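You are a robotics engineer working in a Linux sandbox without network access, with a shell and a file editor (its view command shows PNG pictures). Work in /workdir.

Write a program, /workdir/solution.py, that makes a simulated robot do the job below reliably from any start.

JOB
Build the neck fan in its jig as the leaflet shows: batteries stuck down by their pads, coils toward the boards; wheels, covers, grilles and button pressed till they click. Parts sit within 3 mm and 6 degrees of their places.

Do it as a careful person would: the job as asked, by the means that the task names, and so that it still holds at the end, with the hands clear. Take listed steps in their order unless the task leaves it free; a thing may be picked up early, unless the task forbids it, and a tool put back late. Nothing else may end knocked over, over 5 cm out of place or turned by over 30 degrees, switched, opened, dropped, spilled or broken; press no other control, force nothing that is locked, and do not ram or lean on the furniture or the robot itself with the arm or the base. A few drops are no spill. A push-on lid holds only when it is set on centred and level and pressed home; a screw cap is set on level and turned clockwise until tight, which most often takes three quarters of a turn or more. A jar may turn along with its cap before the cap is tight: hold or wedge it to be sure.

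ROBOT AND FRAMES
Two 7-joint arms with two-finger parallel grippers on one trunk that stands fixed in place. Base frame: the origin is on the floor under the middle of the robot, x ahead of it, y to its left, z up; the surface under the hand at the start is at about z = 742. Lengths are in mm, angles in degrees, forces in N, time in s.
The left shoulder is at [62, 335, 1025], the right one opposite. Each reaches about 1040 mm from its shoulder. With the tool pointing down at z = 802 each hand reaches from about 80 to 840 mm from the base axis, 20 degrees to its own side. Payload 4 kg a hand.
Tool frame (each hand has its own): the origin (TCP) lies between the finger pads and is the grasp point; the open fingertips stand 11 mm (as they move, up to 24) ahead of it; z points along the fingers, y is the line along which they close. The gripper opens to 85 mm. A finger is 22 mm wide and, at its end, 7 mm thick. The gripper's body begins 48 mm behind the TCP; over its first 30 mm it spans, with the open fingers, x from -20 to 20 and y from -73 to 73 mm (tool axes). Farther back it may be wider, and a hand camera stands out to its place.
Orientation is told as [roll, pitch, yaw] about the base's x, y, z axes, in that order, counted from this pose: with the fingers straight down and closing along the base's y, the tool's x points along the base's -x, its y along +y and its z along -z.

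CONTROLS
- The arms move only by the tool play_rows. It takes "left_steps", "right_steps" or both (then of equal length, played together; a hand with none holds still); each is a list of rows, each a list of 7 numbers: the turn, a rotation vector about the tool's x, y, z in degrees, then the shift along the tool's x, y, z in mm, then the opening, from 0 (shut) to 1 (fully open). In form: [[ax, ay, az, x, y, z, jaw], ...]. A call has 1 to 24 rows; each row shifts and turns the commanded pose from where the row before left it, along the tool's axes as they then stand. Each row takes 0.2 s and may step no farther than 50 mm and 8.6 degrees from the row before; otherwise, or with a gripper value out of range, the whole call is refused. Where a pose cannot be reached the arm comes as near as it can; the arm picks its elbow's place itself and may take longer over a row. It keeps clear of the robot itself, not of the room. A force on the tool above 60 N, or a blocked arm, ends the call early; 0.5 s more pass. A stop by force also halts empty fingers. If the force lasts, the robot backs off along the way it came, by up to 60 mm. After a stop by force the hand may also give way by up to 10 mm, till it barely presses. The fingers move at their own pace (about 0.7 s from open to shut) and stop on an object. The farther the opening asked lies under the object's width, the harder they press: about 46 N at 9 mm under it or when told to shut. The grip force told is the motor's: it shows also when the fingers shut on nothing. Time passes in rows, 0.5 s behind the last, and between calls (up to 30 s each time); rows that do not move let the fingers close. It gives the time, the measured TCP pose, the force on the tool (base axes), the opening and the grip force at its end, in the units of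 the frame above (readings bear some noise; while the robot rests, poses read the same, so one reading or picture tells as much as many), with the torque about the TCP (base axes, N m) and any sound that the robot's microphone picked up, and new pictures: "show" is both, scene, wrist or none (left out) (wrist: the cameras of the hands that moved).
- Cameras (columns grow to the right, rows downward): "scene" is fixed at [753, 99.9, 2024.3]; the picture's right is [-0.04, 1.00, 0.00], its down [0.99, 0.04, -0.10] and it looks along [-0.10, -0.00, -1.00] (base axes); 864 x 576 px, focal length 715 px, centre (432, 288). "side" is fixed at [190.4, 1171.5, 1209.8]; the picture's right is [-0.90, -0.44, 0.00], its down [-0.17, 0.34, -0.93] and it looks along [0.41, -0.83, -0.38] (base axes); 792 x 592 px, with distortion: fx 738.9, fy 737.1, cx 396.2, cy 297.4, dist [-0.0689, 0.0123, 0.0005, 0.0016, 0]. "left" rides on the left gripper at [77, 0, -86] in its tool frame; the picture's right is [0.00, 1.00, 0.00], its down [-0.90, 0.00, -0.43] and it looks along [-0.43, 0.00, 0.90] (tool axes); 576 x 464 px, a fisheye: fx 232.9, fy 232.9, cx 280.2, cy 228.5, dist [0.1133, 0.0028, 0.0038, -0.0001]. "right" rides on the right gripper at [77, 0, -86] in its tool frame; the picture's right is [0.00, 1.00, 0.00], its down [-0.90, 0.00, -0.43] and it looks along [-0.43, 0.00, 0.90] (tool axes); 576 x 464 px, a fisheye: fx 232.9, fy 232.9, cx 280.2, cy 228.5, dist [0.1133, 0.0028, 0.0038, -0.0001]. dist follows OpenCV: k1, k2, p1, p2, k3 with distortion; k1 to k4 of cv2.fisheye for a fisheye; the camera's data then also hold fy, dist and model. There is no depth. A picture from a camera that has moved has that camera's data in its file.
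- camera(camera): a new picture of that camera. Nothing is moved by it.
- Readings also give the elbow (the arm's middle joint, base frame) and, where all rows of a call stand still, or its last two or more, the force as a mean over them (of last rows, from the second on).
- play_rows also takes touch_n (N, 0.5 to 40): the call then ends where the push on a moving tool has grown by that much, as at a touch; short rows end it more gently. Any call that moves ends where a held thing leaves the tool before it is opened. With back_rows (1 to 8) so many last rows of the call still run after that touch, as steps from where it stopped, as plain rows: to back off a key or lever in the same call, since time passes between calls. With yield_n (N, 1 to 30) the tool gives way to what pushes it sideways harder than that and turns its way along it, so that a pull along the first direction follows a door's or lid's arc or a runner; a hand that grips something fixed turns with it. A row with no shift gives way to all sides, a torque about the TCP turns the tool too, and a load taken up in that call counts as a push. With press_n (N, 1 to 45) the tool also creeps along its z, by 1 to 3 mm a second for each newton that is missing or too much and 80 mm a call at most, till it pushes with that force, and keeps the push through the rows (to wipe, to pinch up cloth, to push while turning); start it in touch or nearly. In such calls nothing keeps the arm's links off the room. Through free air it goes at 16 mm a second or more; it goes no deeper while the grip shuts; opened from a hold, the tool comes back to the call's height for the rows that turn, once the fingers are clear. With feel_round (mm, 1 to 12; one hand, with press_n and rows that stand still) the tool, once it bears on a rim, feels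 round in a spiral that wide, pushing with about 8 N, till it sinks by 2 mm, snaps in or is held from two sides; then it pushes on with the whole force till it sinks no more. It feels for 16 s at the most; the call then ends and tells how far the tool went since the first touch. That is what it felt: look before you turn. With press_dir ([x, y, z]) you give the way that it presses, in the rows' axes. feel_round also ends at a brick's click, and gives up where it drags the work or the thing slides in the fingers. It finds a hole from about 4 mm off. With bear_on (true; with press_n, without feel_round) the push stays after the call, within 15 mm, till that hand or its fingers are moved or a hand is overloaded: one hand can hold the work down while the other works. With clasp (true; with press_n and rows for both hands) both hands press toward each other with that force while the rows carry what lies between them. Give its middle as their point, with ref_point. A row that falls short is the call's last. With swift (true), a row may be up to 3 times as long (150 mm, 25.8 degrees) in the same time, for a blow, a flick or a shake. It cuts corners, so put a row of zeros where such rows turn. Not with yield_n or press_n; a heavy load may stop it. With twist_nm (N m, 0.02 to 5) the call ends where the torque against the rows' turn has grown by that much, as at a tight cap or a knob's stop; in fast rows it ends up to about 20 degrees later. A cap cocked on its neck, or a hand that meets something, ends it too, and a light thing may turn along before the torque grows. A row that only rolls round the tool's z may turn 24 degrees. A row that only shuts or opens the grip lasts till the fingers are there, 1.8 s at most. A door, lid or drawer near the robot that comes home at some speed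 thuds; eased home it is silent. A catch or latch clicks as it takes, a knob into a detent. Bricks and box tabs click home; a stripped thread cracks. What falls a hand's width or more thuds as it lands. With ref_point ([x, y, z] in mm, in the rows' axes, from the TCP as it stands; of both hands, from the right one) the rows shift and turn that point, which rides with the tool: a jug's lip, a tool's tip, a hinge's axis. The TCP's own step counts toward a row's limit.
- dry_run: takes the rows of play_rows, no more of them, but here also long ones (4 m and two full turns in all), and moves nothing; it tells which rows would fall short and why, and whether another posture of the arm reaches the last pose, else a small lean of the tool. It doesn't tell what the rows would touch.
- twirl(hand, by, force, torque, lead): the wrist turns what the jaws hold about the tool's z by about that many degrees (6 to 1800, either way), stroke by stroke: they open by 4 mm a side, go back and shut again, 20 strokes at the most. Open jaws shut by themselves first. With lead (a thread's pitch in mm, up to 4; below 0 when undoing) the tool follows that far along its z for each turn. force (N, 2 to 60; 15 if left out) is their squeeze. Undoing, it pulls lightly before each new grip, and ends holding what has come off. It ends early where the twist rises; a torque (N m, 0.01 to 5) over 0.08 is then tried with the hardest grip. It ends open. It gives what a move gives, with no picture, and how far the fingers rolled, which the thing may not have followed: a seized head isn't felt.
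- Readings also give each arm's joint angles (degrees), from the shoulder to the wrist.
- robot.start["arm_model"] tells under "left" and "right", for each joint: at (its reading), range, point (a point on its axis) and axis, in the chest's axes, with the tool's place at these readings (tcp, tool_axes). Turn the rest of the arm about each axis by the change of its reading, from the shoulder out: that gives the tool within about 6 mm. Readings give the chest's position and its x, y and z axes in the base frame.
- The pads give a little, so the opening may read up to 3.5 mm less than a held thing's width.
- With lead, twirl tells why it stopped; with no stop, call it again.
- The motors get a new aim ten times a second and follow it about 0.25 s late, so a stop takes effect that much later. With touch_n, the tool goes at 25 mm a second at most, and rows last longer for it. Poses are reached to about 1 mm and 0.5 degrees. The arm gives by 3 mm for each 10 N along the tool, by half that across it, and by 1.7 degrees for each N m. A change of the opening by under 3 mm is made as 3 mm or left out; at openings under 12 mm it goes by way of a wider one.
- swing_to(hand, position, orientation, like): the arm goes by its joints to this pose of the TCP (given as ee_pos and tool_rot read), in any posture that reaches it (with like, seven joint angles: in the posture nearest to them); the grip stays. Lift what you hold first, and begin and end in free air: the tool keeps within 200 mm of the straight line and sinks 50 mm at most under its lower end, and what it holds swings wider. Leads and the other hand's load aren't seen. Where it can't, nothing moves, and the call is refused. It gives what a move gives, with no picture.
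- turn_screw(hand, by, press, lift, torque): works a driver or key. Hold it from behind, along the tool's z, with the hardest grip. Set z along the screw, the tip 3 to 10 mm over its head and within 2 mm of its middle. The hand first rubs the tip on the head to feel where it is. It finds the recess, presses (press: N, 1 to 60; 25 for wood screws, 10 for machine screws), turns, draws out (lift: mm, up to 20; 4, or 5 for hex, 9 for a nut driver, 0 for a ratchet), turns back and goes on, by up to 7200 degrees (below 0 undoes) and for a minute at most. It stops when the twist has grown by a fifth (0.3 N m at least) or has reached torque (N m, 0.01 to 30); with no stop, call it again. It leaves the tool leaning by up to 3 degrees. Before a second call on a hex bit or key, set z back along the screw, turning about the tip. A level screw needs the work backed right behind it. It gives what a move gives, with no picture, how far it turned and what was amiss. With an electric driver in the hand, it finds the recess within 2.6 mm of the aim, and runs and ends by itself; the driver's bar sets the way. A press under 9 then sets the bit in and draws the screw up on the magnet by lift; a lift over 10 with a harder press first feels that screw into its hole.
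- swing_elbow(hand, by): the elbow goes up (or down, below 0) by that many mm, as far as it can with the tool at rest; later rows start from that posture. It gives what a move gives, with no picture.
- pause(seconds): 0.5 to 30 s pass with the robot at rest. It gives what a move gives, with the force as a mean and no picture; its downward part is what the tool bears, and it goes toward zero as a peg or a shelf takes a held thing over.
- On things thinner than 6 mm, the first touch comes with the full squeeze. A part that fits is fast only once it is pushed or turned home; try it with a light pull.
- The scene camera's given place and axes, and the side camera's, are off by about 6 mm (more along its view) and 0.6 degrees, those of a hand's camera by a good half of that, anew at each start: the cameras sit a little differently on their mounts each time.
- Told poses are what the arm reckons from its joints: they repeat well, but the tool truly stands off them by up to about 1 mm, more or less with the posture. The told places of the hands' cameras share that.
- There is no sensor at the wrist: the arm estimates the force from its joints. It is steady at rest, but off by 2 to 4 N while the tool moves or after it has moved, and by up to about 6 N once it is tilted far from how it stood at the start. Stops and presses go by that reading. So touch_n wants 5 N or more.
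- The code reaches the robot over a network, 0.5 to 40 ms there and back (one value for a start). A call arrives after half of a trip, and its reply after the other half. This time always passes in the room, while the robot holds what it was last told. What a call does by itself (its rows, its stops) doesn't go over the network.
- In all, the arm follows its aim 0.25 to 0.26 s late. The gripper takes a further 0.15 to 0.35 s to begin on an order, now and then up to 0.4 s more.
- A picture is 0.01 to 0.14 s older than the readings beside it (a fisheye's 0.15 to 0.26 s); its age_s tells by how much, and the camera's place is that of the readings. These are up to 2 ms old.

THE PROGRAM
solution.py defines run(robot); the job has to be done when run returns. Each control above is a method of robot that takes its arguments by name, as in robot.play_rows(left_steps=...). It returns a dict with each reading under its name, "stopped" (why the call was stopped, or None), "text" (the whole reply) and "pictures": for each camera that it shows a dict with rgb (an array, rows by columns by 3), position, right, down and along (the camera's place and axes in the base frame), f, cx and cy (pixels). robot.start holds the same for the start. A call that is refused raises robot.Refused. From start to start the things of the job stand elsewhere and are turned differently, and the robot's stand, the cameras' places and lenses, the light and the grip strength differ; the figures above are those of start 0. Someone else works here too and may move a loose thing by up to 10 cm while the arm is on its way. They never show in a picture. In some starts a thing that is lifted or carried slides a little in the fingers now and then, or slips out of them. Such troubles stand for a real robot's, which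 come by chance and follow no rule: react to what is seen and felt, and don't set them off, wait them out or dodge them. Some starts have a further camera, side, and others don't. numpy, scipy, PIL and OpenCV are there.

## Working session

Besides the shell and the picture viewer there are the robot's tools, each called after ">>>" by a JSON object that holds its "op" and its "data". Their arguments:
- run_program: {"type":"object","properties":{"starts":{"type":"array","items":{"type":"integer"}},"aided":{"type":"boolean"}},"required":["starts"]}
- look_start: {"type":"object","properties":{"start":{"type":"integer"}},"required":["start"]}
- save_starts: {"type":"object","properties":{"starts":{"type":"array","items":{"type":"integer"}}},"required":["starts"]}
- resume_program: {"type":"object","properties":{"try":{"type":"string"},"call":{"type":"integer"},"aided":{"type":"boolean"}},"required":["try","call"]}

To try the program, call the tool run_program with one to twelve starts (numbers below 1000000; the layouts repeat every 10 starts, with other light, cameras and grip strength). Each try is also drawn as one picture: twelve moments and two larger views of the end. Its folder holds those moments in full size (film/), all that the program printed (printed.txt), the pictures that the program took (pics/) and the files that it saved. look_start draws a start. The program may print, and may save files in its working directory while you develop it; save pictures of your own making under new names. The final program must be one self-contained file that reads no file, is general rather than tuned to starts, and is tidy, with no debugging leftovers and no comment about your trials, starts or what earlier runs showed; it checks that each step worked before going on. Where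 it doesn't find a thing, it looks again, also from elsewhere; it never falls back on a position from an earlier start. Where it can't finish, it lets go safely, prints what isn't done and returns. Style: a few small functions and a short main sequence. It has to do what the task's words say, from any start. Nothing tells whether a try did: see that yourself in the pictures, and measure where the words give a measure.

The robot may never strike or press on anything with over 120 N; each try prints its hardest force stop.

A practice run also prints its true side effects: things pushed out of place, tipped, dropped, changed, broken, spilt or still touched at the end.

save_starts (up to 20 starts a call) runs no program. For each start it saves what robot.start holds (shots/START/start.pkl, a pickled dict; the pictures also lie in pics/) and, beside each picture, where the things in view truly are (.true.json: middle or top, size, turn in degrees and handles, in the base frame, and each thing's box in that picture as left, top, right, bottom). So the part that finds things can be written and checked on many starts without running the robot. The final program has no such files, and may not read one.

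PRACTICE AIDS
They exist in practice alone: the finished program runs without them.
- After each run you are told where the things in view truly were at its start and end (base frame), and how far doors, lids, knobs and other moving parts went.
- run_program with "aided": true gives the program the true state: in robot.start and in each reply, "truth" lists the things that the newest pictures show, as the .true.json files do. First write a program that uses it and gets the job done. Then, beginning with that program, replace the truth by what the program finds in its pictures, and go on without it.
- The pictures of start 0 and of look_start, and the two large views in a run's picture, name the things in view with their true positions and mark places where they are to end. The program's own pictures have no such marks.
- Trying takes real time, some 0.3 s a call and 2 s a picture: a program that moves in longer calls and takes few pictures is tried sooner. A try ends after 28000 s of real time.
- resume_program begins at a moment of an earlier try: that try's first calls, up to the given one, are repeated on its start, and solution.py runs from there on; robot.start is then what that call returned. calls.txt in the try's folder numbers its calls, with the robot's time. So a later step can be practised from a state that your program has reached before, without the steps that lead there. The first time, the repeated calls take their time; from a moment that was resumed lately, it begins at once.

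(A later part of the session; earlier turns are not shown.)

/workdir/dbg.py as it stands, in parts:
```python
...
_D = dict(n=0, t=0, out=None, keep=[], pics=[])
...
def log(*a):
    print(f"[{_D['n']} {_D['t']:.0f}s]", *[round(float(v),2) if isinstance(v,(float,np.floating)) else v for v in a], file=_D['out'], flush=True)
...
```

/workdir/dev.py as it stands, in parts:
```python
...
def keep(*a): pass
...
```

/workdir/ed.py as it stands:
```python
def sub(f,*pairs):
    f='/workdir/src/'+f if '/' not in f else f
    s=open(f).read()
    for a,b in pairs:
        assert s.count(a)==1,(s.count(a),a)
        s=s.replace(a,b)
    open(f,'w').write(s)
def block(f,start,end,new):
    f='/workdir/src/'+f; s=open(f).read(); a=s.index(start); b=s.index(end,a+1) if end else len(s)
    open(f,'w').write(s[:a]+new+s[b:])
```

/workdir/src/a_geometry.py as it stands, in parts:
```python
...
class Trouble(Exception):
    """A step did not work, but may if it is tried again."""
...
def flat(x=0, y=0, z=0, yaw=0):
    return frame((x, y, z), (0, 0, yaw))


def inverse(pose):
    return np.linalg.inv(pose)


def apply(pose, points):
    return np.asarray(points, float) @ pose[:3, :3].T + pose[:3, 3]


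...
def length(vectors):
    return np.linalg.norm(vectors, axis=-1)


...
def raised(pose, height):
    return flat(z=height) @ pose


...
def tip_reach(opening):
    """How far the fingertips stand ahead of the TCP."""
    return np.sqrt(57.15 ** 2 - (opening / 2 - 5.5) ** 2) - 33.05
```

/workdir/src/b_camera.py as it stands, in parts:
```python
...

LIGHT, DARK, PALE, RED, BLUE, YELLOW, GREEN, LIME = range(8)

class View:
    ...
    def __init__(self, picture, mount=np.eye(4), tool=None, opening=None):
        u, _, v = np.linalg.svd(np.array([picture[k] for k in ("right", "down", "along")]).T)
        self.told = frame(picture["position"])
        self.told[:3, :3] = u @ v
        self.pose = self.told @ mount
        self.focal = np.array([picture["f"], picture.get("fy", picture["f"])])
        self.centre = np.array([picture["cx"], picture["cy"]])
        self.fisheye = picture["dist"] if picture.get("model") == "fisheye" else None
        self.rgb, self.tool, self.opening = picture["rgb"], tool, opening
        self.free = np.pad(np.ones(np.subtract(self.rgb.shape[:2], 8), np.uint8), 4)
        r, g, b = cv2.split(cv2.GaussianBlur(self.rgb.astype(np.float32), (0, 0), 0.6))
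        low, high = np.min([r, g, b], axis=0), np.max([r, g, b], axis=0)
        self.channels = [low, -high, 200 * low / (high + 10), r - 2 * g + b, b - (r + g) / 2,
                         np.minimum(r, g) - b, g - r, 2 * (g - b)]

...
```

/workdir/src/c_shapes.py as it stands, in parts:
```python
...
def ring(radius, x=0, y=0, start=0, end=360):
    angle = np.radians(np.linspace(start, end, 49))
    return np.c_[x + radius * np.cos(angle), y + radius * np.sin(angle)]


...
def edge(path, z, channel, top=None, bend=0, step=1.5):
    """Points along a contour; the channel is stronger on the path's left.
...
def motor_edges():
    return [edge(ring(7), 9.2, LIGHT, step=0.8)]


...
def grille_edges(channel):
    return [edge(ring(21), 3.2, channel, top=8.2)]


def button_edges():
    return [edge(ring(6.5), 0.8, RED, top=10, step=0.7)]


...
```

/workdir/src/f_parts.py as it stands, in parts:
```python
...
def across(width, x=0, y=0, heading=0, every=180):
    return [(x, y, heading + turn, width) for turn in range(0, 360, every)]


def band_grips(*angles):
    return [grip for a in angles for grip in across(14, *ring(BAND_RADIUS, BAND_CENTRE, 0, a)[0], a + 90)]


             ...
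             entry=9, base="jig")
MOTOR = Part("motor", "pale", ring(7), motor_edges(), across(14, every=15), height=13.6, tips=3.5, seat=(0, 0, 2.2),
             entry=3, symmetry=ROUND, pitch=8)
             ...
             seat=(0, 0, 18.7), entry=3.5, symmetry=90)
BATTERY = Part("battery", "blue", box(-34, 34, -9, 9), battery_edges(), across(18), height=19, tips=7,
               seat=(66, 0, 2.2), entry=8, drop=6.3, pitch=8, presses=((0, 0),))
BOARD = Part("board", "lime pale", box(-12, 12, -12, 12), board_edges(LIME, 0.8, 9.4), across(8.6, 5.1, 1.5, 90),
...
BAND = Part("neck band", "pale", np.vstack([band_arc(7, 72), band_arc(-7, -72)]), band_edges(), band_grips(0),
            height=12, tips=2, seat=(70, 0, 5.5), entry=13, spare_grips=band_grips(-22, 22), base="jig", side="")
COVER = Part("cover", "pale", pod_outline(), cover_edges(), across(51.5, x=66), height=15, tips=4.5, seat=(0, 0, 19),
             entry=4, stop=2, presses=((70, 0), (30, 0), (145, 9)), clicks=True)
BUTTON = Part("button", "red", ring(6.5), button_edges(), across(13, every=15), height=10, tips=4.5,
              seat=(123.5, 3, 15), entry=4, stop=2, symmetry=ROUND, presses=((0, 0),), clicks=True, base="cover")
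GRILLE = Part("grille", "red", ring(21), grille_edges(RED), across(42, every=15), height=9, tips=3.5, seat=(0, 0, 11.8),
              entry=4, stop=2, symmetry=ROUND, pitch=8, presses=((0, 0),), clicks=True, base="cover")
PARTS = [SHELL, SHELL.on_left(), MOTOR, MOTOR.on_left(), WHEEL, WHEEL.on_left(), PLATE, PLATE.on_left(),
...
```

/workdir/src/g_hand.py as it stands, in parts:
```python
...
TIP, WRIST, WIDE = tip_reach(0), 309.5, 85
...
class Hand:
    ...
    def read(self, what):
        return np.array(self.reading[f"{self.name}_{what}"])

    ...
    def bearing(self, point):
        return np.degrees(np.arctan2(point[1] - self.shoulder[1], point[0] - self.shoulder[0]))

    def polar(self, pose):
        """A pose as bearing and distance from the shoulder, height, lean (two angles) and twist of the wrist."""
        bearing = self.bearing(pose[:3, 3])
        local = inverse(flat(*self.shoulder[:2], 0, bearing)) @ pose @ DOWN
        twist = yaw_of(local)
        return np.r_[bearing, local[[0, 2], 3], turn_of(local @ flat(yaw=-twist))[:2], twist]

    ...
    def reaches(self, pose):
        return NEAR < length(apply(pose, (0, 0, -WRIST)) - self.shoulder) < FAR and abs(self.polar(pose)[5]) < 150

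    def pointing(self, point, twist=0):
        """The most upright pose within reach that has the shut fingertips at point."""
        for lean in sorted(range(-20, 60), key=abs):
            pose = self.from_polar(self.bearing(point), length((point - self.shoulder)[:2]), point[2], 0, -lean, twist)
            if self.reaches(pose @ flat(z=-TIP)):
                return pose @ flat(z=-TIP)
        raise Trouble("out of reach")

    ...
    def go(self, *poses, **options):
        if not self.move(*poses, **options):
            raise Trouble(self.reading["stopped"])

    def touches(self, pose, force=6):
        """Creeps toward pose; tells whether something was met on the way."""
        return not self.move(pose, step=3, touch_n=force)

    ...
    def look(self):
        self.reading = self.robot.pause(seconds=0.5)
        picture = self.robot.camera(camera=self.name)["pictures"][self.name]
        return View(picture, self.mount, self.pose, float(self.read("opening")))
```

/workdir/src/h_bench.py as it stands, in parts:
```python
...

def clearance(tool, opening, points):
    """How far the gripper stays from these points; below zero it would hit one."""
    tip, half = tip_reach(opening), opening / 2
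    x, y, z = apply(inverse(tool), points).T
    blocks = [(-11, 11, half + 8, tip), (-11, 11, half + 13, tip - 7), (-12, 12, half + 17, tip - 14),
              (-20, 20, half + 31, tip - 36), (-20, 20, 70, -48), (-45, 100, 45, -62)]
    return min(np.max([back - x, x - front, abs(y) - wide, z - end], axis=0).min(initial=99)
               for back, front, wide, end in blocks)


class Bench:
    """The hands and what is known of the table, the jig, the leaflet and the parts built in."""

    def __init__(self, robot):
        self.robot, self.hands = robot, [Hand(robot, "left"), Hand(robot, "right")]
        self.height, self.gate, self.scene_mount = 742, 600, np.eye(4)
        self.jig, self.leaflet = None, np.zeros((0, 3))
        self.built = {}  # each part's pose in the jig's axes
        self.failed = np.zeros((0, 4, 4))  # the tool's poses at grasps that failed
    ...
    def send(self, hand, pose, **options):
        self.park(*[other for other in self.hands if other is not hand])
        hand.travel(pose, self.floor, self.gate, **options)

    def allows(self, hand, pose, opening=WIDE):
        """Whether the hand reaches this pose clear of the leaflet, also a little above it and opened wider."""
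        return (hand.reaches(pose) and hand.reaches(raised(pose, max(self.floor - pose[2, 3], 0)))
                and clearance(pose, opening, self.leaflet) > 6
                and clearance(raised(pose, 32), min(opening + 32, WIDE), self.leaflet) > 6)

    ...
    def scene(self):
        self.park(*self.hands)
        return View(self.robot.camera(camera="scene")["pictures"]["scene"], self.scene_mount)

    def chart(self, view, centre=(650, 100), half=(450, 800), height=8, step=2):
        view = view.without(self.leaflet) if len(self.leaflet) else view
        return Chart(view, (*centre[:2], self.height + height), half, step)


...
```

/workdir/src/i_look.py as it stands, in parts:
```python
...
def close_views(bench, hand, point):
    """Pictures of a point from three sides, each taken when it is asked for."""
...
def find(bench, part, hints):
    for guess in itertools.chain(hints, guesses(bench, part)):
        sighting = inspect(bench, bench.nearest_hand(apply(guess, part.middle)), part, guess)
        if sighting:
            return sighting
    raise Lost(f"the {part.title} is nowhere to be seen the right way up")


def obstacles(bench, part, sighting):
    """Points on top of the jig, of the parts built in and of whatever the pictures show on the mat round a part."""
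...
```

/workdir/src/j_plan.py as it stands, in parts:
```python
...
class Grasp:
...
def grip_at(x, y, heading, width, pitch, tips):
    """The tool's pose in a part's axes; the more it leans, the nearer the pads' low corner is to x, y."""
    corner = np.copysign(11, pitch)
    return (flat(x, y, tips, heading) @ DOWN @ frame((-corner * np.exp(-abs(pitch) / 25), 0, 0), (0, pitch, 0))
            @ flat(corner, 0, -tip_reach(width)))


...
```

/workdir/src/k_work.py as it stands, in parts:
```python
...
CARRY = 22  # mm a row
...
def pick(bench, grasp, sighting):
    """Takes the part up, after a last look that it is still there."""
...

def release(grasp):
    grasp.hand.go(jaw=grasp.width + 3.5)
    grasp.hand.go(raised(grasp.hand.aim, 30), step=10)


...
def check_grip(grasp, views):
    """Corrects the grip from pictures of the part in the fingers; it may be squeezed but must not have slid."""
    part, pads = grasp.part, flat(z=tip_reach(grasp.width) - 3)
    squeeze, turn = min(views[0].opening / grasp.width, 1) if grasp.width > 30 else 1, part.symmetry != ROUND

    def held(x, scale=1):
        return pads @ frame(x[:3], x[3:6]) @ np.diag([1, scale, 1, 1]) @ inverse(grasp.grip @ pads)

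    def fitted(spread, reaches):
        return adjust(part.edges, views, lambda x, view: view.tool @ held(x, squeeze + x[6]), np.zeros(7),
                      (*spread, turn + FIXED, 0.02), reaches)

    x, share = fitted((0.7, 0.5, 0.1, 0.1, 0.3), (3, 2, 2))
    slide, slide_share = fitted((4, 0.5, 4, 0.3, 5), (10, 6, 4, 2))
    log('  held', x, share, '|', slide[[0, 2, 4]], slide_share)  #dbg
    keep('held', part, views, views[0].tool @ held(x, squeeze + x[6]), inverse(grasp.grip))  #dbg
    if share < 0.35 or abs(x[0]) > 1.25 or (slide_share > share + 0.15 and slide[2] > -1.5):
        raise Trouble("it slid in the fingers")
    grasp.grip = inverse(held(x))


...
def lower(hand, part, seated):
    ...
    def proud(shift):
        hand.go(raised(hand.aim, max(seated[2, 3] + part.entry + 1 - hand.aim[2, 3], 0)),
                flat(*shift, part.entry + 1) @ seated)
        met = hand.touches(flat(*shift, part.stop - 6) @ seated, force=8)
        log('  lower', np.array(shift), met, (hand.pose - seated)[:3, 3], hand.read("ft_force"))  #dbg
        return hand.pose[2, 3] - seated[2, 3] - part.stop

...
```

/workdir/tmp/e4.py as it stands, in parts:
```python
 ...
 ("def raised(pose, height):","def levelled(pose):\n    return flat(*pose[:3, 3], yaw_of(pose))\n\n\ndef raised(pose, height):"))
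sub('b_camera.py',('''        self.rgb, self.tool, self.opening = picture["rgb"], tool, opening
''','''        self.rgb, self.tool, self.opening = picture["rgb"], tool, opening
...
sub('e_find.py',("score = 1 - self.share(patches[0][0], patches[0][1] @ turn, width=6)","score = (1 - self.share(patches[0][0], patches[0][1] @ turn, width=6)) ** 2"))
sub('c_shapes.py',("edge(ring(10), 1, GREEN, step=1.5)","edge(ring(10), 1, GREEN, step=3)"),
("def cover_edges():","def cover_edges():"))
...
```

```bash
cd /workdir && cp -r src tmp/src_v2 && python3 - <<'EOF'
from ed import *
sub('b_camera.py',("LIGHT, DARK, PALE, RED, BLUE, YELLOW, GREEN, LIME = range(8)","LIGHT, DARK, RED, BLUE, YELLOW, LIME = range(6)"),
('''[low, -high, 200 * low / (high + 10), r - 2 * g + b, b - (r + g) / 2,
                         np.minimum(r, g) - b, g - r, 2 * (g - b)]''','''[1.7 * low - 0.7 * high, -high, r - 2 * g + b, b - (r + g) / 2, np.minimum(r, g) - b,
                         2 * (g - b)]'''))
sub('c_shapes.py',("edge(ring(21), 3.2, channel, top=8.2)","edge(ring(21), 3.9, channel, top=8.9)"),("edge(ring(6.5), 0.8, RED, top=10,","edge(ring(6.5), 1.6, RED, top=10.8,"),
 ("edge(ring(7), 9.2, LIGHT","edge(ring(7), 8.7, LIGHT"))
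sub('f_parts.py',("height=19, tips=7,\n               seat=(66, 0, 2.2), entry=8, drop=6.3","height=19, tips=5.7,\n               seat=(66, 0, 2), entry=8, drop=7.8"),
 ("seat=(70, 0, 5.5), entry=13","seat=(69.5, 0, 6.5), entry=12"),("across(14, *ring","across(15, *ring"),
 ("tips=4.5, seat=(0, 0, 19),\n             entry=4, stop=2","tips=4.5, seat=(0, 0, 18),\n             entry=5, stop=1"),
 ("seat=(123.5, 3, 15), entry=4, stop=2","seat=(123.6, 2.7, 14.8), entry=4, stop=1.3"),
 ("height=9, tips=3.5, seat=(0, 0, 11.8),\n              entry=4, stop=2","height=9, tips=3.5, seat=(0, 0, 11.8),\n              entry=4, stop=1.3"),
 ("height=13.6, tips=3.5, seat=(0, 0, 2.2)","height=13.6, tips=3.2, seat=(0, 0, 2)"))
sub('k_work.py',('''    if share < 0.35 or abs(x[0]) > 1.25 or (slide_share > share + 0.15 and slide[2] > -1.5):
        raise Trouble("it slid in the fingers")
    grasp.grip = inverse(held(x))''','''    clear = 0.5 if grasp.width > 16 else 0.7  # a narrow part lies in the fingers' shadow
    if (share > clear and abs(x[0]) > 1.4) or (slide_share > max(share + 0.15, clear) and abs(slide[4]) < 20):
        raise Trouble("it slid in the fingers")
    if share > clear:
        grasp.grip = inverse(held(x))'''),
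 ("def release(grasp):\n    grasp.hand.go(jaw=grasp.width + 3.5)","def release(grasp, play):\n    grasp.hand.go(jaw=grasp.width + play)"),
 ("    release(grasp)\n    return place","    release(grasp, 8)\n    return place"),("        release(grasp)\n","        release(grasp, 3.5)\n"),
 ("part.stop - 6) @ seated, force=8)","part.stop - 7) @ seated, force=7)"))
block('h_bench.py','def clearance','class Bench','''def gripper(opening):
    """Blocks round the gripper: from x, to x, half the width and the z of the front end, in the tool's axes."""
    tip, half = tip_reach(opening), opening / 2
    return [(-11, 11, half + 8, tip), (-11, 11, half + 13, tip - 7), (-12, 12, half + 17, tip - 14),
            (-20, 20, half + 31, tip - 36), (-20, 20, 70, -48), (-45, 100, 45, -62)]


def clearance(tool, opening, points):
    """How far the gripper stays from these points; below zero it would hit one."""
    x, y, z = apply(inverse(tool), points).T
    return min(np.max([back - x, x - front, abs(y) - wide, z - end], axis=0).min(initial=99)
               for back, front, wide, end in gripper(opening))


def lowest(tool, opening):
    return apply(tool, [(x, y, end) for *xs, wide, end in gripper(opening) for x in xs for y in (-wide, wide)])[:, 2].min()


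''')
EOF
cat > tmp/x3.py <<'EOF'
def clear_batteries(b): pass
def oblique_views(bench, hand, point):
    for twist in (110, 0, -110):
        pose = hand.pointing(apply(flat(*point[:2], bench.height + 45, hand.bearing(point)+twist), (65, 0, 0)), twist)
        if bench.allows(hand, pose):
            bench.send(hand, pose, jaw=WIDE); yield hand.look()
def build_in(bench,part):
    if part.name in('shell','cover','neck band'): return
    try:
        s=find(bench,part,[])
        G=part.grips
        if part.name=='battery': G=across(71,1.5,0,90)
        if part.title=='right board': G=part.spare_grips
        turn=dict(motor=90,button=90).get(part.name,118)
        if part.title=='left battery': turn=60
        if part.title=='left motor': turn=130
        around=obstacles(bench,part,s); O=[]
        for g,pitch in itertools.product(G,(-40,-30,-20,-10)):
            grip=grip_at(*g,pitch,min(part.tips,3)); T=s.pose@grip
            if bench.allows(s.hand,T,g[3]+8) and clearance(T,g[3]+8,around)>0 and abs(s.hand.polar(T)[5])<120: O.append((pitch+abs(s.hand.polar(T)[5])/30,pitch,g,grip))
        if not O: log('skip'); return
        _,pitch,g,grip=min(O,key=lambda o:o[0]); gr=Grasp(part,s.hand,grip,g[3],None,0)
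        ch=bench.chart(bench.scene(),height=0); room=ch.step*cv2.distanceTransform(np.uint8(ch.colours['mat']),cv2.DIST_L2,3)
        P=ch.points[room>55]; h=s.hand; P=P[P[:,0]<bench.gate-60]
        q=min(P[::7],key=lambda p:abs(length((p-h.shoulder)[:2])-600)+.15*length(p-s.pose[:3,3]))
        pick(bench,gr,s)
        T=flat(*q,h.bearing(q))@grip_at(0,0,0,g[3],pitch+turn,0)
        T=raised(T,bench.height-min(lowest(T,g[3]+8)-3,apply(T@inverse(gr.grip),part.body)[:,2].min()-1))
        log('turning',pitch,pitch+turn,h.reaches(T),'gap',apply(T@inverse(gr.grip),part.body)[:,2].min()-bench.height)
        bench.send(h,raised(T,20),step=CARRY); met=h.touches(T); log(met,(h.pose-T)[:3,3],h.read('joint angles')); release(gr,10)
        V=list(close_views(bench,h,q))+list(oblique_views(bench,h,q))
        keep('tumbled',part,V,T@inverse(gr.grip),bench.height)
        keep('scene',part,[bench.scene()],T@inverse(gr.grip),bench.height)
    except (Trouble,Lost) as e: log('  TROUBLE',e)
_sp=spots_of
def spots_of(bench,part,view,*a,**k):
    return [p for p in _sp(bench,part,view,*a,**k) if all(length((p-t['pose'])[:2,3])>45 for t in _D['keep'] if t['tag']=='tumbled')]
EOF
./build.sh tmp/x3.py
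```

```text
1262 solution.py
```

>>> {"op": "run_program", "data": {"starts": [11,18,14,16], "aided": true}}

```text
start 11: the program ran to its end; ended at 371 s after 195 calls; force stops 0; side effects: none; picture: runs/022_start11/film.png
truly, at the start (base frame, mm): left bare shell middle [418.0, 155.0, 757.0], turned -158.0 degrees; blower motor middle [579.0, 688.0, 753.0], turned -60.0 degrees; window plate middle [677.0, 533.0, 751.0], turned -22.0 degrees; padded battery middle [760.0, -316.0, 756.0], turned -157.0 degrees; charging board middle [658.0, 428.0, 751.0], turned -59.0 degrees; right bare shell middle [615.0, 27.0, 757.0], turned -89.0 degrees; blower motor middle [423.0, 14.0, 753.0], turned 44.0 degrees; window plate middle [809.0, -296.0, 751.0], turned 10.0 degrees; padded battery middle [500.0, -133.0, 755.0], turned -85.0 degrees; control board middle [681.0, -251.0, 751.0], turned -76.0 degrees; neck band middle [808.0, 689.0, 752.0], turned -9.0 degrees; blower wheel middle [526.0, 468.0, 752.0], turned -76.0 degrees; left shell cover middle [408.0, 411.0, 753.0], turned 20.0 degrees; blue intake grille middle [577.0, 627.0, 750.0], turned 14.0 degrees; blower wheel middle [600.0, -181.0, 752.0], turned 53.0 degrees; right shell cover middle [649.0, -66.0, 755.0], turned -85.0 degrees
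truly, at the end (base frame, mm): left bare shell middle [418.0, 155.0, 757.0], turned -158.0 degrees; blower motor middle [536.0, 719.0, 753.0], turned 36.0 degrees; window plate middle [677.0, 533.0, 751.0], turned -22.0 degrees; padded battery middle [760.0, -316.0, 756.0], turned -157.0 degrees; charging board middle [658.0, 428.0, 751.0], turned -59.0 degrees; right bare shell middle [615.0, 27.0, 757.0], turned -89.0 degrees; blower motor middle [441.0, -163.0, 753.0], turned 26.0 degrees; window plate middle [809.0, -296.0, 751.0], turned 10.0 degrees; padded battery middle [500.0, -133.0, 755.0], turned -85.0 degrees; control board middle [681.0, -251.0, 751.0], turned -76.0 degrees; neck band middle [808.0, 689.0, 752.0], turned -9.0 degrees; blower wheel middle [526.0, 468.0, 752.0], turned -76.0 degrees; left shell cover middle [408.0, 411.0, 753.0], turned 20.0 degrees; blue intake grille middle [577.0, 627.0, 750.0], turned 14.0 degrees; blower wheel middle [596.0, -266.0, 752.0], turned -129.0 degrees; right shell cover middle [649.0, -66.0, 755.0], turned -85.0 degrees
Stopped: it found no way there; nothing moved.
Not done: right shell, left shell, right motor, left motor, right wheel, left wheel, right window plate, left window plate, right battery, left battery, right board, left board, neck band, right cover, left cover, right button, right grille, left grille

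start 18: the program ran to its end; ended at 771 s after 416 calls; force stops 0; side effects: none; picture: runs/022_start18/film.png
truly, at the start (base frame, mm): left bare shell middle [412.0, 214.0, 743.0], turned 167.0 degrees; blower motor middle [540.0, 548.0, 739.0], turned -108.0 degrees; window plate middle [838.0, 455.0, 737.0], turned 57.0 degrees; padded battery middle [605.0, 112.0, 754.0], turned -92.0 degrees; charging board middle [657.0, 359.0, 737.0], turned 48.0 degrees; right bare shell middle [537.0, -120.0, 743.0], turned -77.0 degrees; blower motor middle [548.0, -281.0, 739.0], turned 165.0 degrees; window plate middle [963.0, -139.0, 737.0], turned -104.0 degrees; padded battery middle [835.0, -305.0, 742.0], turned 165.0 degrees; control board middle [646.0, -242.0, 737.0], turned 158.0 degrees; neck band middle [695.0, 626.0, 738.0], turned -135.0 degrees; blower wheel middle [439.0, 523.0, 739.0], turned -60.0 degrees; left shell cover middle [596.0, 448.0, 740.0], turned -78.0 degrees; blue intake grille middle [754.0, 417.0, 737.0], turned 45.0 degrees; blower wheel middle [537.0, -356.0, 739.0], turned 25.0 degrees; right shell cover middle [769.0, -142.0, 741.0], turned 101.0 degrees
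truly, at the end (base frame, mm): left bare shell middle [412.0, 214.0, 743.0], turned 167.0 degrees; blower motor middle [592.0, 633.0, 739.0], turned -65.0 degrees; window plate middle [838.0, 455.0, 737.0], turned 57.0 degrees; padded battery middle [507.0, -44.0, 742.0], turned -130.0 degrees; charging board middle [596.0, 534.0, 737.0], turned -161.0 degrees; right bare shell middle [537.0, -120.0, 743.0], turned -77.0 degrees; blower motor middle [639.0, -182.0, 739.0], turned -171.0 degrees; window plate middle [963.0, -139.0, 737.0], turned -104.0 degrees; padded battery middle [835.0, -305.0, 742.0], turned 165.0 degrees; control board middle [603.0, -307.0, 736.0], turned -88.0 degrees; neck band middle [695.0, 626.0, 738.0], turned -135.0 degrees; blower wheel middle [553.0, 686.0, 752.0], turned -47.0 degrees; left shell cover middle [596.0, 448.0, 740.0], turned -78.0 degrees; blue intake grille middle [754.0, 417.0, 737.0], turned 45.0 degrees; blower wheel middle [598.0, -457.0, 739.0], turned 142.0 degrees; right shell cover middle [769.0, -142.0, 741.0], turned 101.0 degrees
Stopped: it found no way there; nothing moved.
Not done: right shell, left shell, right motor, left motor, right wheel, left wheel, right window plate, left window plate, right battery, left battery, right board, left board, neck band, right cover, left cover, right button, right grille, left grille

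start 14: the program ran to its end; ended at 853 s after 454 calls; force stops 0; side effects: nf motor l on the floor; nf board r is still touched; picture: runs/022_start14/film.png
truly, at the start (base frame, mm): left bare shell middle [693.0, 178.0, 753.0], turned -105.0 degrees; blower motor middle [718.0, 533.0, 749.0], turned 18.0 degrees; window plate middle [498.0, 222.0, 747.0], turned -76.0 degrees; padded battery middle [549.0, -388.0, 752.0], turned 94.0 degrees; charging board middle [849.0, 156.0, 747.0], turned -44.0 degrees; right bare shell middle [447.0, -157.0, 753.0], turned -42.0 degrees; blower motor middle [612.0, -443.0, 749.0], turned 6.0 degrees; window plate middle [630.0, -333.0, 747.0], turned -86.0 degrees; padded battery middle [701.0, -329.0, 752.0], turned -101.0 degrees; control board middle [659.0, -402.0, 747.0], turned -71.0 degrees; neck band middle [844.0, 429.0, 748.0], turned -46.0 degrees; blower wheel middle [371.0, 201.0, 749.0], turned 24.0 degrees; left shell cover middle [752.0, 292.0, 750.0], turned -97.0 degrees; blue intake grille middle [642.0, 422.0, 747.0], turned -158.0 degrees; blower wheel middle [517.0, -494.0, 749.0], turned 31.0 degrees; right shell cover middle [695.0, -200.0, 751.0], turned 62.0 degrees
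truly, at the end (base frame, mm): 
Stopped: it found no way there; nothing moved.
Not done: right shell, left shell, right motor, left motor, right wheel, left wheel, right window plate, left window plate, right battery, left battery, right board, left board, neck band, right cover, left cover, right button, right grille, left grille

start 16: the program ran to its end; ended at 1081 s after 554 calls; force stops 0; side effects: nf board l on the floor; nf cell r on the floor; picture: runs/022_start16/film.png
truly, at the start (base frame, mm): left bare shell middle [377.0, 144.0, 745.0], turned -173.0 degrees; blower motor middle [607.0, 438.0, 741.0], turned -70.0 degrees; window plate middle [495.0, 473.0, 739.0], turned -122.0 degrees; padded battery middle [577.0, -293.0, 744.0], turned -53.0 degrees; charging board middle [616.0, 625.0, 739.0], turned 22.0 degrees; right bare shell middle [618.0, 8.0, 745.0], turned -94.0 degrees; blower motor middle [748.0, -38.0, 741.0], turned -152.0 degrees; window plate middle [584.0, -187.0, 739.0], turned -174.0 degrees; padded battery middle [695.0, -340.0, 744.0], turned -39.0 degrees; control board middle [662.0, -167.0, 739.0], turned -150.0 degrees; neck band middle [870.0, 635.0, 740.0], turned -24.0 degrees; blower wheel middle [514.0, 689.0, 741.0], turned -16.0 degrees; left shell cover middle [389.0, 586.0, 742.0], turned -75.0 degrees; blue intake grille middle [758.0, 562.0, 739.0], turned -173.0 degrees; blower wheel middle [557.0, -115.0, 741.0], turned -164.0 degrees; right shell cover middle [396.0, -126.0, 743.0], turned -38.0 degrees
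truly, at the end (base frame, mm): 
Not done: right shell, left shell, right motor, left motor, right wheel, left wheel, right window plate, left window plate, right battery, left battery, right board, left board, neck band, right cover, left cover, right button, right grille, left grille
```

```bash
cd /workdir && for s in 11 18 14 16; do echo "== $s"; grep -v "coil\|spots\|last look\|true held\|seen\|cal \|leaflet\|PART.*\(shell\|cover\|band\)" runs/022_start$s/out.txt | sed 's/^\[[^]]*\]//; s/  */ /g' | cut -c1-70 | sed 's/\(grip [0-9.]* [0-9.]*\).*/\1/' | tr -d '\n' | sed 's/ PART/\n/g'; echo; done
```

```text
== 11

 right motor grip 13.9 41.7 turning -40 50 True gap 10.45 False [ 0.44 0.4 -0.17] [ 68.6 53.4 22.5 125.1 13.2 -47.7 -24.4]
 left motor grip 13.9 42.2 turning -40 90 True gap 45.6 True [ 0.32 -0.9 3.97] [ -49.8 84.4 -10.5 125.2 10.5 -117.3 15.6]
 right wheel grip 39.1 25.4 turning -40 78 True gap 15.38 False [-0.2 -0.31 -0.15] [ 44.2 91.8 39.9 136.6 -20.1 -102.4 -55.2] END real 248 cpu 3 pics 51
== 18

 right motor grip 13.7 43.8 turning -40 50 True gap 10.18 False [-0.24 0.18 0.09] [ 18.8 54.1 6.2 129.3 3.3 -53.5 -6.4]
 left motor grip 14.0 44.2 turning -40 90 True gap 45.12 True [ 0.25 -0.38 4.63] [ -6.4 89.5 24. 124.8 -22.8 -112.6 -34.8]
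 right wheel grip 41.0 39.8 turning -40 78 True gap 15.77 False [-0.43 -0.87 0.21] [ 10.1 84.2 25.1 132.9 -12.9 -106.2 -32.9]
 left wheel grip 41.0 42.0 turning -40 78 True gap 15.61 False [ 0.13 -0.05 0.21] [ -16.1 80.6 22. 128.4 -10.2 -100.9 -26.7]
 right window plate skip
 left window plate skip
 right battery skip
 left battery grip 71.4 42.2 turning -20 40 True gap 1.47 False [-0.27 -0.55 -0.41] [ 52.2 50.3 17.2 120.1 18.1 -30.7 -25.1]
 right board grip 12.5 43.4 turning -40 78 True gap 20.57 False [ 0.15 -0.66 -0.19] [ 13.9 82.5 12.6 134.6 -7.1 -112.8 -17. ]
 left board grip 5.5 41.7 turning -30 88 True gap 37.56 True [-0.05 0.05 3.03] [ 12.5 94.2 33.9 127.7 -29.5 -105.9 -49.6] END real 517 cpu 24 pics 115
== 14

 right motor grip 14.0 44.9 turning -40 50 True gap 9.88 False [-0.04 0.21 0.21] [-13.2 52. 8.1 129.9 4.5 -51.6 -8.2]
 left motor grip 13.5 44.8 turning -40 90 True gap 45.22 True [0.58 0.16 4.25] [ 19.3 95.9 39. 126.4 -32.2 -101.9 -54.8] SOUND ['heard: thud, thud'] [('heard', 'thud, thud')]
 right wheel grip 40.5 40.5 turning -40 78 True gap 15.72 False [ 0.14 0.02 -0.57] [ -12.5 75.9 0.9 128.7 -0.4 -102.5 -1.1]
 left wheel grip 40.8 40.4 turning -40 78 True gap 15.42 False [-0.24 -0.31 -0.67] [ 2.3 79.3 23.9 129.4 -9.2 -99.8 -28.3]
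 right window plate grip 13.2 40.9 turning -40 78 True gap 11.15 False [0.35 0.76 0.33] [ -8.8 81.6 -18.1 133.1 9.9 -107.8 23.7]
 left window plate grip 13.5 40.4 turning -40 78 True gap 12.22 False [-0.71 -0.01 -0.27] [ 80.3 77.6 16.4 129.5 -6.6 -102.1 -19.1]
 right battery grip 70.8 43.3 turning -40 78 True gap 23.82 True [1.95 0.95 3.33] [ 16. 78.6 17.7 133.3 -8.5 -105.2 -22.1]
 left battery grip 70.8 43.0 turning -10 50 True gap 2.18 False [0.01 0.48 0.74] [ 57.9 54.3 16. 123.8 8.5 -47.8 -17.2]
 right board grip 12.5 44.2 turning -20 98 True gap 48.69 STOP stopped in row 21 (right hand): the arm was blocked (hand on som TROUBLE stopped in row 21 (right hand): the arm was blocked (hand on 
 left board END real 591 cpu 21 pics 123
== 16

 right motor grip 13.9 43.9 turning -40 50 True gap 10.86 False [ 0.37 0.05 -0.57] [ 59.3 54.5 -11.7 124. -6.1 -48. 12.8]
 left motor skip
 right wheel grip 39.3 34.1 turning -40 78 True gap 15.71 False [ 0.32 0.21 -0.45] [ 72.5 89.3 29.3 137. -18.4 -109.8 -42.6]
 left wheel grip 40.9 39.9 turning -40 78 True gap 15.46 False [ 0.07 0.36 -0.05] [ -36.9 77.9 11.5 128.3 -5.2 -102.5 -14. ]
 right window plate grip 13.5 44.0 turning -40 78 True gap 12.38 False [ 0.28 -0.25 -0.25] [ 28.6 77.2 5.7 128.3 -2.1 -103. -6.7]
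 left window plate grip 13.2 40.3 turning -40 78 True gap 12.97 True [-0.29 -0.33 12.05] [ -11.6 79.4 25.7 130.5 -9.8 -100. -30.6]
 right battery grip 71.3 42.2 turning -20 98 True gap 49.44 STOP stopped in row 23 (right hand): the arm was blocked (forearm on  TROUBLE stopped in row 23 (right hand): the arm was blocked (forearm 
 left battery SOUND ['heard: thud, thud'] [('heard', 'thud, thud')] grip 71.3 41.7 turning -40 20 True gap 1.0 False [-0.16 0.49 -0.28] [ 7.5 46.1 -9.3 103.8 31.3 12.3 -28.7]
 right board
 left board grip 5.6 41.3 turning -10 108 True gap 61.04 STOP stopped in row 18 (left hand): the arm was blocked (hand on some TROUBLE stopped in row 18 (left hand): the arm was blocked (hand on s
 right button grip 12.9 42.5 turning -40 50 True gap 10.64 False [ 0.11 0.01 -0.7 ] [ 38.4 64.5 45. 134.3 20.4 -64.5 -45.8]
 right grille skip
 left grille SOUND ['heard: thud, thud'] [('heard', 'thud, thud')] grip 41.2 39.3 turning -40 78 True gap 18.19 False [ 0.07 -0.85 0.05] [-46.6 82.5 -24.2 127. 11.8 -99.6 30.1] END real 771 cpu 41 pics 154
```

```bash
cd /workdir && cat build.sh && wc -l src/* && cat src/a_geometry.py src/b_camera.py src/c_shapes.py
```

```text
#!/bin/sh
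# build.sh            debug build;  build.sh resume RUN N  debug build from checkpoint N;  build.sh final
cd /workdir
if [ "$1" = final ]; then cat src/*.py | grep -v '#dbg' > solution.py
else cat src/*.py dbg.py > solution.py
  if [ "$1" = resume ]; then sed -i "s|^RESUME=None|RESUME='/workdir/runs/$2/cp$3.pkl'|" solution.py; python3 -c "import pickle;print('call',pickle.load(open('/workdir/runs/$2/cp$3.pkl','rb'))['n'])"; shift 3; fi
  for f in "$@"; do cat $f >> solution.py; done
fi
python3 -c "exec(open('solution.py').read())" && wc -l solution.py
   85 src/a_geometry.py
   65 src/b_camera.py
  125 src/c_shapes.py
   91 src/d_fit.py
   84 src/e_find.py
   72 src/f_parts.py
  120 src/g_hand.py
  124 src/h_bench.py
  110 src/i_look.py
   82 src/j_plan.py
  222 src/k_work.py
 1180 total
"""Builds the neck fan in its jig, step by step as the leaflet shows.

Lengths are in mm and angles in degrees. Poses are 4 x 4 matrices in the base frame.
"""
import itertools
from copy import copy
from dataclasses import dataclass, replace
from types import SimpleNamespace

import cv2
import numpy as np
from scipy.ndimage import gaussian_filter1d, map_coordinates
from scipy.spatial.transform import Rotation


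class Trouble(Exception):
    """A step did not work, but may if it is tried again."""


class Lost(Exception):
    """The job cannot go on."""


# ---------------------------------------------------------------- geometry

def frame(position=(0, 0, 0), turn=(0, 0, 0)):
    """The pose with this origin and this rotation vector."""
    pose = np.eye(4)
    pose[:3, :3] = Rotation.from_rotvec(turn, degrees=True).as_matrix()
    pose[:3, 3] = position
    return pose


def flat(x=0, y=0, z=0, yaw=0):
    return frame((x, y, z), (0, 0, yaw))


def inverse(pose):
    return np.linalg.inv(pose)


def apply(pose, points):
    return np.asarray(points, float) @ pose[:3, :3].T + pose[:3, 3]


def turn_of(pose):
    return Rotation.from_matrix(pose[:3, :3]).as_rotvec(degrees=True)


def yaw_of(pose):
    return np.degrees(np.arctan2(pose[1, 0] - pose[0, 1], pose[0, 0] + pose[1, 1]))


def tilt_of(pose):
    return np.degrees(np.arccos(np.clip(pose[2, 2], -1, 1)))


def wrap(angle):
    return (angle + 180) % 360 - 180


def length(vectors):
    return np.linalg.norm(vectors, axis=-1)


def unit(vectors):
    return vectors / (length(vectors)[..., None] + 1e-12)


def levelled(pose):
    return flat(*pose[:3, 3], yaw_of(pose))


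def raised(pose, height):
    return flat(z=height) @ pose


DOWN = frame(turn=(180, 0, 0))  # the tool with its fingers down, closing along y, its camera toward x


def tip_reach(opening):
    """How far the fingertips stand ahead of the TCP."""
    return np.sqrt(57.15 ** 2 - (opening / 2 - 5.5) ** 2) - 33.05


# ---------------------------------------------------------------- pictures

LIGHT, DARK, RED, BLUE, YELLOW, LIME = range(6)


class View:
    """A picture with its camera; for a hand camera also with the tool's pose and opening."""

    def __init__(self, picture, mount=np.eye(4), tool=None, opening=None):
        u, _, v = np.linalg.svd(np.array([picture[k] for k in ("right", "down", "along")]).T)
        self.told = frame(picture["position"])
        self.told[:3, :3] = u @ v
        self.pose = self.told @ mount
        self.focal = np.array([picture["f"], picture.get("fy", picture["f"])])
        self.centre = np.array([picture["cx"], picture["cy"]])
        self.fisheye = picture["dist"] if picture.get("model") == "fisheye" else None
        self.rgb, self.tool, self.opening = picture["rgb"], tool, opening
        self.free = np.pad(np.ones(np.subtract(self.rgb.shape[:2], 8), np.uint8), 4)
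        r, g, b = cv2.split(cv2.GaussianBlur(self.rgb.astype(np.float32), (0, 0), 0.6))
        low, high = np.min([r, g, b], axis=0), np.max([r, g, b], axis=0)
        self.channels = [1.7 * low - 0.7 * high, -high, r - 2 * g + b, b - (r + g) / 2, np.minimum(r, g) - b,
                         2 * (g - b)]

    def project(self, points):
        p = (points - self.pose[:3, 3]) @ self.pose[:3, :3]
        if self.fisheye is None:
            return p[..., :2] / p[..., 2:] * self.focal + self.centre
        angle = np.arctan2(length(p[..., :2]), p[..., 2])
        radius = angle * np.polyval([*self.fisheye[::-1], 1], angle ** 2)
        return unit(p[..., :2]) * radius[..., None] * self.focal + self.centre

    def without(self, points):
        """This view with all left out that lies behind the body which these points span."""
        view, hull = copy(self), cv2.convexHull(self.project(points).astype(np.int32))
        view.free = cv2.polylines(cv2.fillPoly(self.free.copy(), [hull], 0), [hull], True, 0, 5)
        return view

    def sees(self, points):
        """Which points are in the picture, not left out and not behind the camera's own gripper."""
        pixels = self.project(points)
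        at = np.clip(pixels, 0, np.subtract(self.free.shape[::-1], 1)).astype(int)
        seen = self.free[at[..., 1], at[..., 0]] > 0
        if self.tool is None:
            return seen
        seen &= length(pixels - self.centre) < 1.18 * self.focal[0]
        eye = apply(inverse(self.tool), self.pose[:3, 3])
        ray = apply(inverse(self.tool), points) - eye
        half, tip = self.opening / 2, tip_reach(self.opening)
        fingers = [(x, half - 1, half + 9, tip + 1) for x in (11.5, 4, -4, -11)]
        for x, inner, outer, end in fingers + [(11.5, half, half + 17, tip - 12), (15, half - 6, 80, tip - 36),
                                               (20, 0, 80, tip - 57)]:
            share = (x - eye[0]) / np.minimum(ray[..., 0], -1e-6)
            y, z = np.abs(eye[1] + share * ray[..., 1]), eye[2] + share * ray[..., 2]
            seen &= ~((share < 1.01) & (y >= inner) & (y < outer) & (z < end))
        return seen

    def sample(self, channel, pixels):
        """Each row of pixels, read from its own channel."""
        values = np.zeros(pixels.shape[:-1])
        for c in np.unique(channel):
            at = pixels[channel == c]
            values[channel == c] = map_coordinates(self.channels[c], [at[..., 1], at[..., 0]], order=1, mode="nearest")
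        return values


# ---------------------------------------------------------------- shapes
# A part's origin is on its underside and its x points to the neck once it is built in.
# The jig's origin is in the middle of its top.

def ring(radius, x=0, y=0, start=0, end=360):
    angle = np.radians(np.linspace(start, end, 49))
    return np.c_[x + radius * np.cos(angle), y + radius * np.sin(angle)]


def box(x0, x1, y0, y1):
    return np.array([(x0, y0), (x1, y0), (x1, y1), (x0, y1), (x0, y0)], float)


def edge(path, z, channel, top=None, bend=0, step=1.5):
    """Points along a contour; the channel is stronger on the path's left.

    With top it is a wall from z up to there, with bend it is rounded by that radius.
    Rows hold x, y, z, the outward normal, half the wall's height, the bend and the channel.
    """
    path = np.asarray(path, float)
    run = np.r_[0, np.cumsum(length(np.diff(path, axis=0)))]
    count = max(2, round(run[-1] / step))
    at = (np.arange(count) + 0.5) * run[-1] / count
    before, here, after = (np.c_[np.interp(s, run, path[:, 0]), np.interp(s, run, path[:, 1])]
                           for s in (at - 0.7, at, at + 0.7))
    way, one = unit(after - before), np.ones(count)
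    top = z if top is None else top
    return np.c_[here, one * (z + top) / 2, way[:, 1], -way[:, 0], 0 * one,
                 one * (top - z) / 2, one * bend, one * channel]


def mirrored(edges, sign=-1):
    return edges * [1, sign, 1, 1, sign, 1, 1, 1, 1]


def pod_outline(inset=0):
    """The outline that the right shell and the right cover share, open at the neck."""
    x = np.linspace(2, 167, 56)
    middle = 0.0066 * np.maximum(x - 106.8, 0) ** 2
    half = np.interp(x, [0, 20, 40, 60, 100, 120, 167.5], [28.45, 27.7, 26.85, 25.55, 22.4, 20.75, 15.9])
    half -= inset * np.hypot(1, np.gradient(middle, x))
    return np.vstack([np.c_[x, middle + half][::-1], ring(28.45 - inset, 0, 0, 90, 270), np.c_[x, middle - half]])


def shell_edges():
    inside = pod_outline(2.15)[::-1]
    return [edge(pod_outline(), 22, LIGHT, step=3), edge(inside[:48], 22, LIGHT, step=3),
            edge(inside[-48:], 22, LIGHT, step=3), edge(ring(26.4)[::-1], 21.8, LIGHT, step=2),
            edge(ring(28.45, 0, 0, -45, 45), 21.5, LIGHT, step=2), edge([(108.7, -17), (108.7, 17)], 21, LIGHT, step=2),
            edge([(107.1, 17), (107.1, -17)], 21, LIGHT, step=2)]


def cover_edges():
    slots = [edge(box(x - 1.25, x + 1.25, 4, 22.9 - 0.073 * x)[::-1], 15, LIGHT, step=2.5) for x in range(45, 94, 8)]
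    return [edge(pod_outline(0.25), 3, LIGHT, top=11, step=4), edge(ring(17.25)[::-1], 14.9, LIGHT), np.vstack(slots)]


def motor_edges():
    return [edge(ring(7), 8.7, LIGHT, step=0.8)]


def wheel_edges():
    return [edge(ring(20.7), 13.2, YELLOW), edge(ring(9.5), 13.2, YELLOW, step=1)]


def plate_edges():
    window = np.vstack([[(3, 8)], ring(15.4, 0, 0, 78.7, 11.3), [(8, 3)]])
    windows = [edge(window @ flat(yaw=a)[:2, :2], 2, LIGHT) for a in (0, 90, 180, 270)]
    return [edge(ring(25.4), 1.9, LIGHT, step=2), np.vstack(windows)]


def battery_edges():
    return [edge([(-31, 0), (31, 0)], 11.1, BLUE, bend=9), edge([(31, 0), (-31, 0)], 11.1, BLUE, bend=9),
            edge([(-34, 4), (-34, -4)], 18.2, BLUE, step=0.4), edge([(34, -4), (34, 4)], 18.2, BLUE, step=0.4)]


def board_edges(channel, near, far):
    holes = [edge(ring(2, -7.1, y)[::-1], 1.6, channel, step=1) for y in (-7.5, 7.5)]
    return [edge(box(-12, 12, -12, 12), 1.6, channel), np.vstack(holes),
            edge(box(near, far, -6, 6), 9.6, LIGHT, step=0.6)]


BAND_RADIUS, BAND_CENTRE, BAND_EYE = 65.7, -26.5, 61.6


def band_arc(offset, half_angle):
    return ring(BAND_RADIUS + offset, BAND_CENTRE, 0, -half_angle, half_angle)


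def band_edges():
    eye, hole = edge(ring(8, 0, BAND_EYE, 45, 265), 12, LIGHT), edge(ring(3.3, 0, BAND_EYE)[::-1], 11, LIGHT, step=1)
    return [edge(band_arc(0, 55), 6, LIGHT, bend=7.4, step=2.5), edge(band_arc(0, -55), 6, LIGHT, bend=7.4, step=2.5),
            np.vstack([eye, mirrored(eye)]), np.vstack([hole, mirrored(hole)])]


def grille_edges(channel):
    return [edge(ring(21), 3.9, channel, top=8.9)]


def button_edges():
    return [edge(ring(6.5), 1.6, RED, top=10.8, step=0.7)]


def jig_edges():
    stops = [[(3.2, 99.4), (22.8, 97.8), (22.8, 104.3), (3.1, 105.9)],
             [(3.1, 44.0), (22.9, 45.6), (22.9, 52.0), (3.1, 50.4)],
             [(47.2, 92.4), (63.0, 84.6), (63.0, 91.9), (47.2, 99.2)],
             [(47.2, 44.2), (63.1, 38.9), (63.1, 45.8), (47.2, 50.7)],
             [(-109.4, 86.6), (-103.0, 96.1), (-93.6, 102.6), (-95.9, 108.4), (-107.7, 100.6), (-115.4, 89.0)],
             [(-115.5, 61.0), (-107.7, 49.1), (-95.9, 41.4), (-93.6, 47.2), (-103.1, 53.7), (-109.6, 63.2)]]
    half = [edge(stop + stop[:1], 0, DARK, top=9.1, step=3) for stop in stops]
    half.append(edge(box(85.9, 91.1, 39.1, 62.8), 0, DARK, top=4.3, step=3))
    return [edge(box(-131.8, 132.7, -124.6, 124.6), 0, RED, step=4),
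            edge(box(100.2, 118, -13.8, 13.8), 0, DARK, top=5.7, step=3), *[np.vstack([e, mirrored(e)]) for e in half]]


LEAFLET_HALF, LEAFLET_DEPTH, LEAFLET_SLOPE = 210, 157, 1.6


def leaflet_edges():
    edges = edge([(90, LEAFLET_HALF), (0, LEAFLET_HALF), (0, -LEAFLET_HALF), (90, -LEAFLET_HALF)], 0, RED, step=4)
    edges[:, 2] = edges[:, 0] * LEAFLET_SLOPE
    return edges
```

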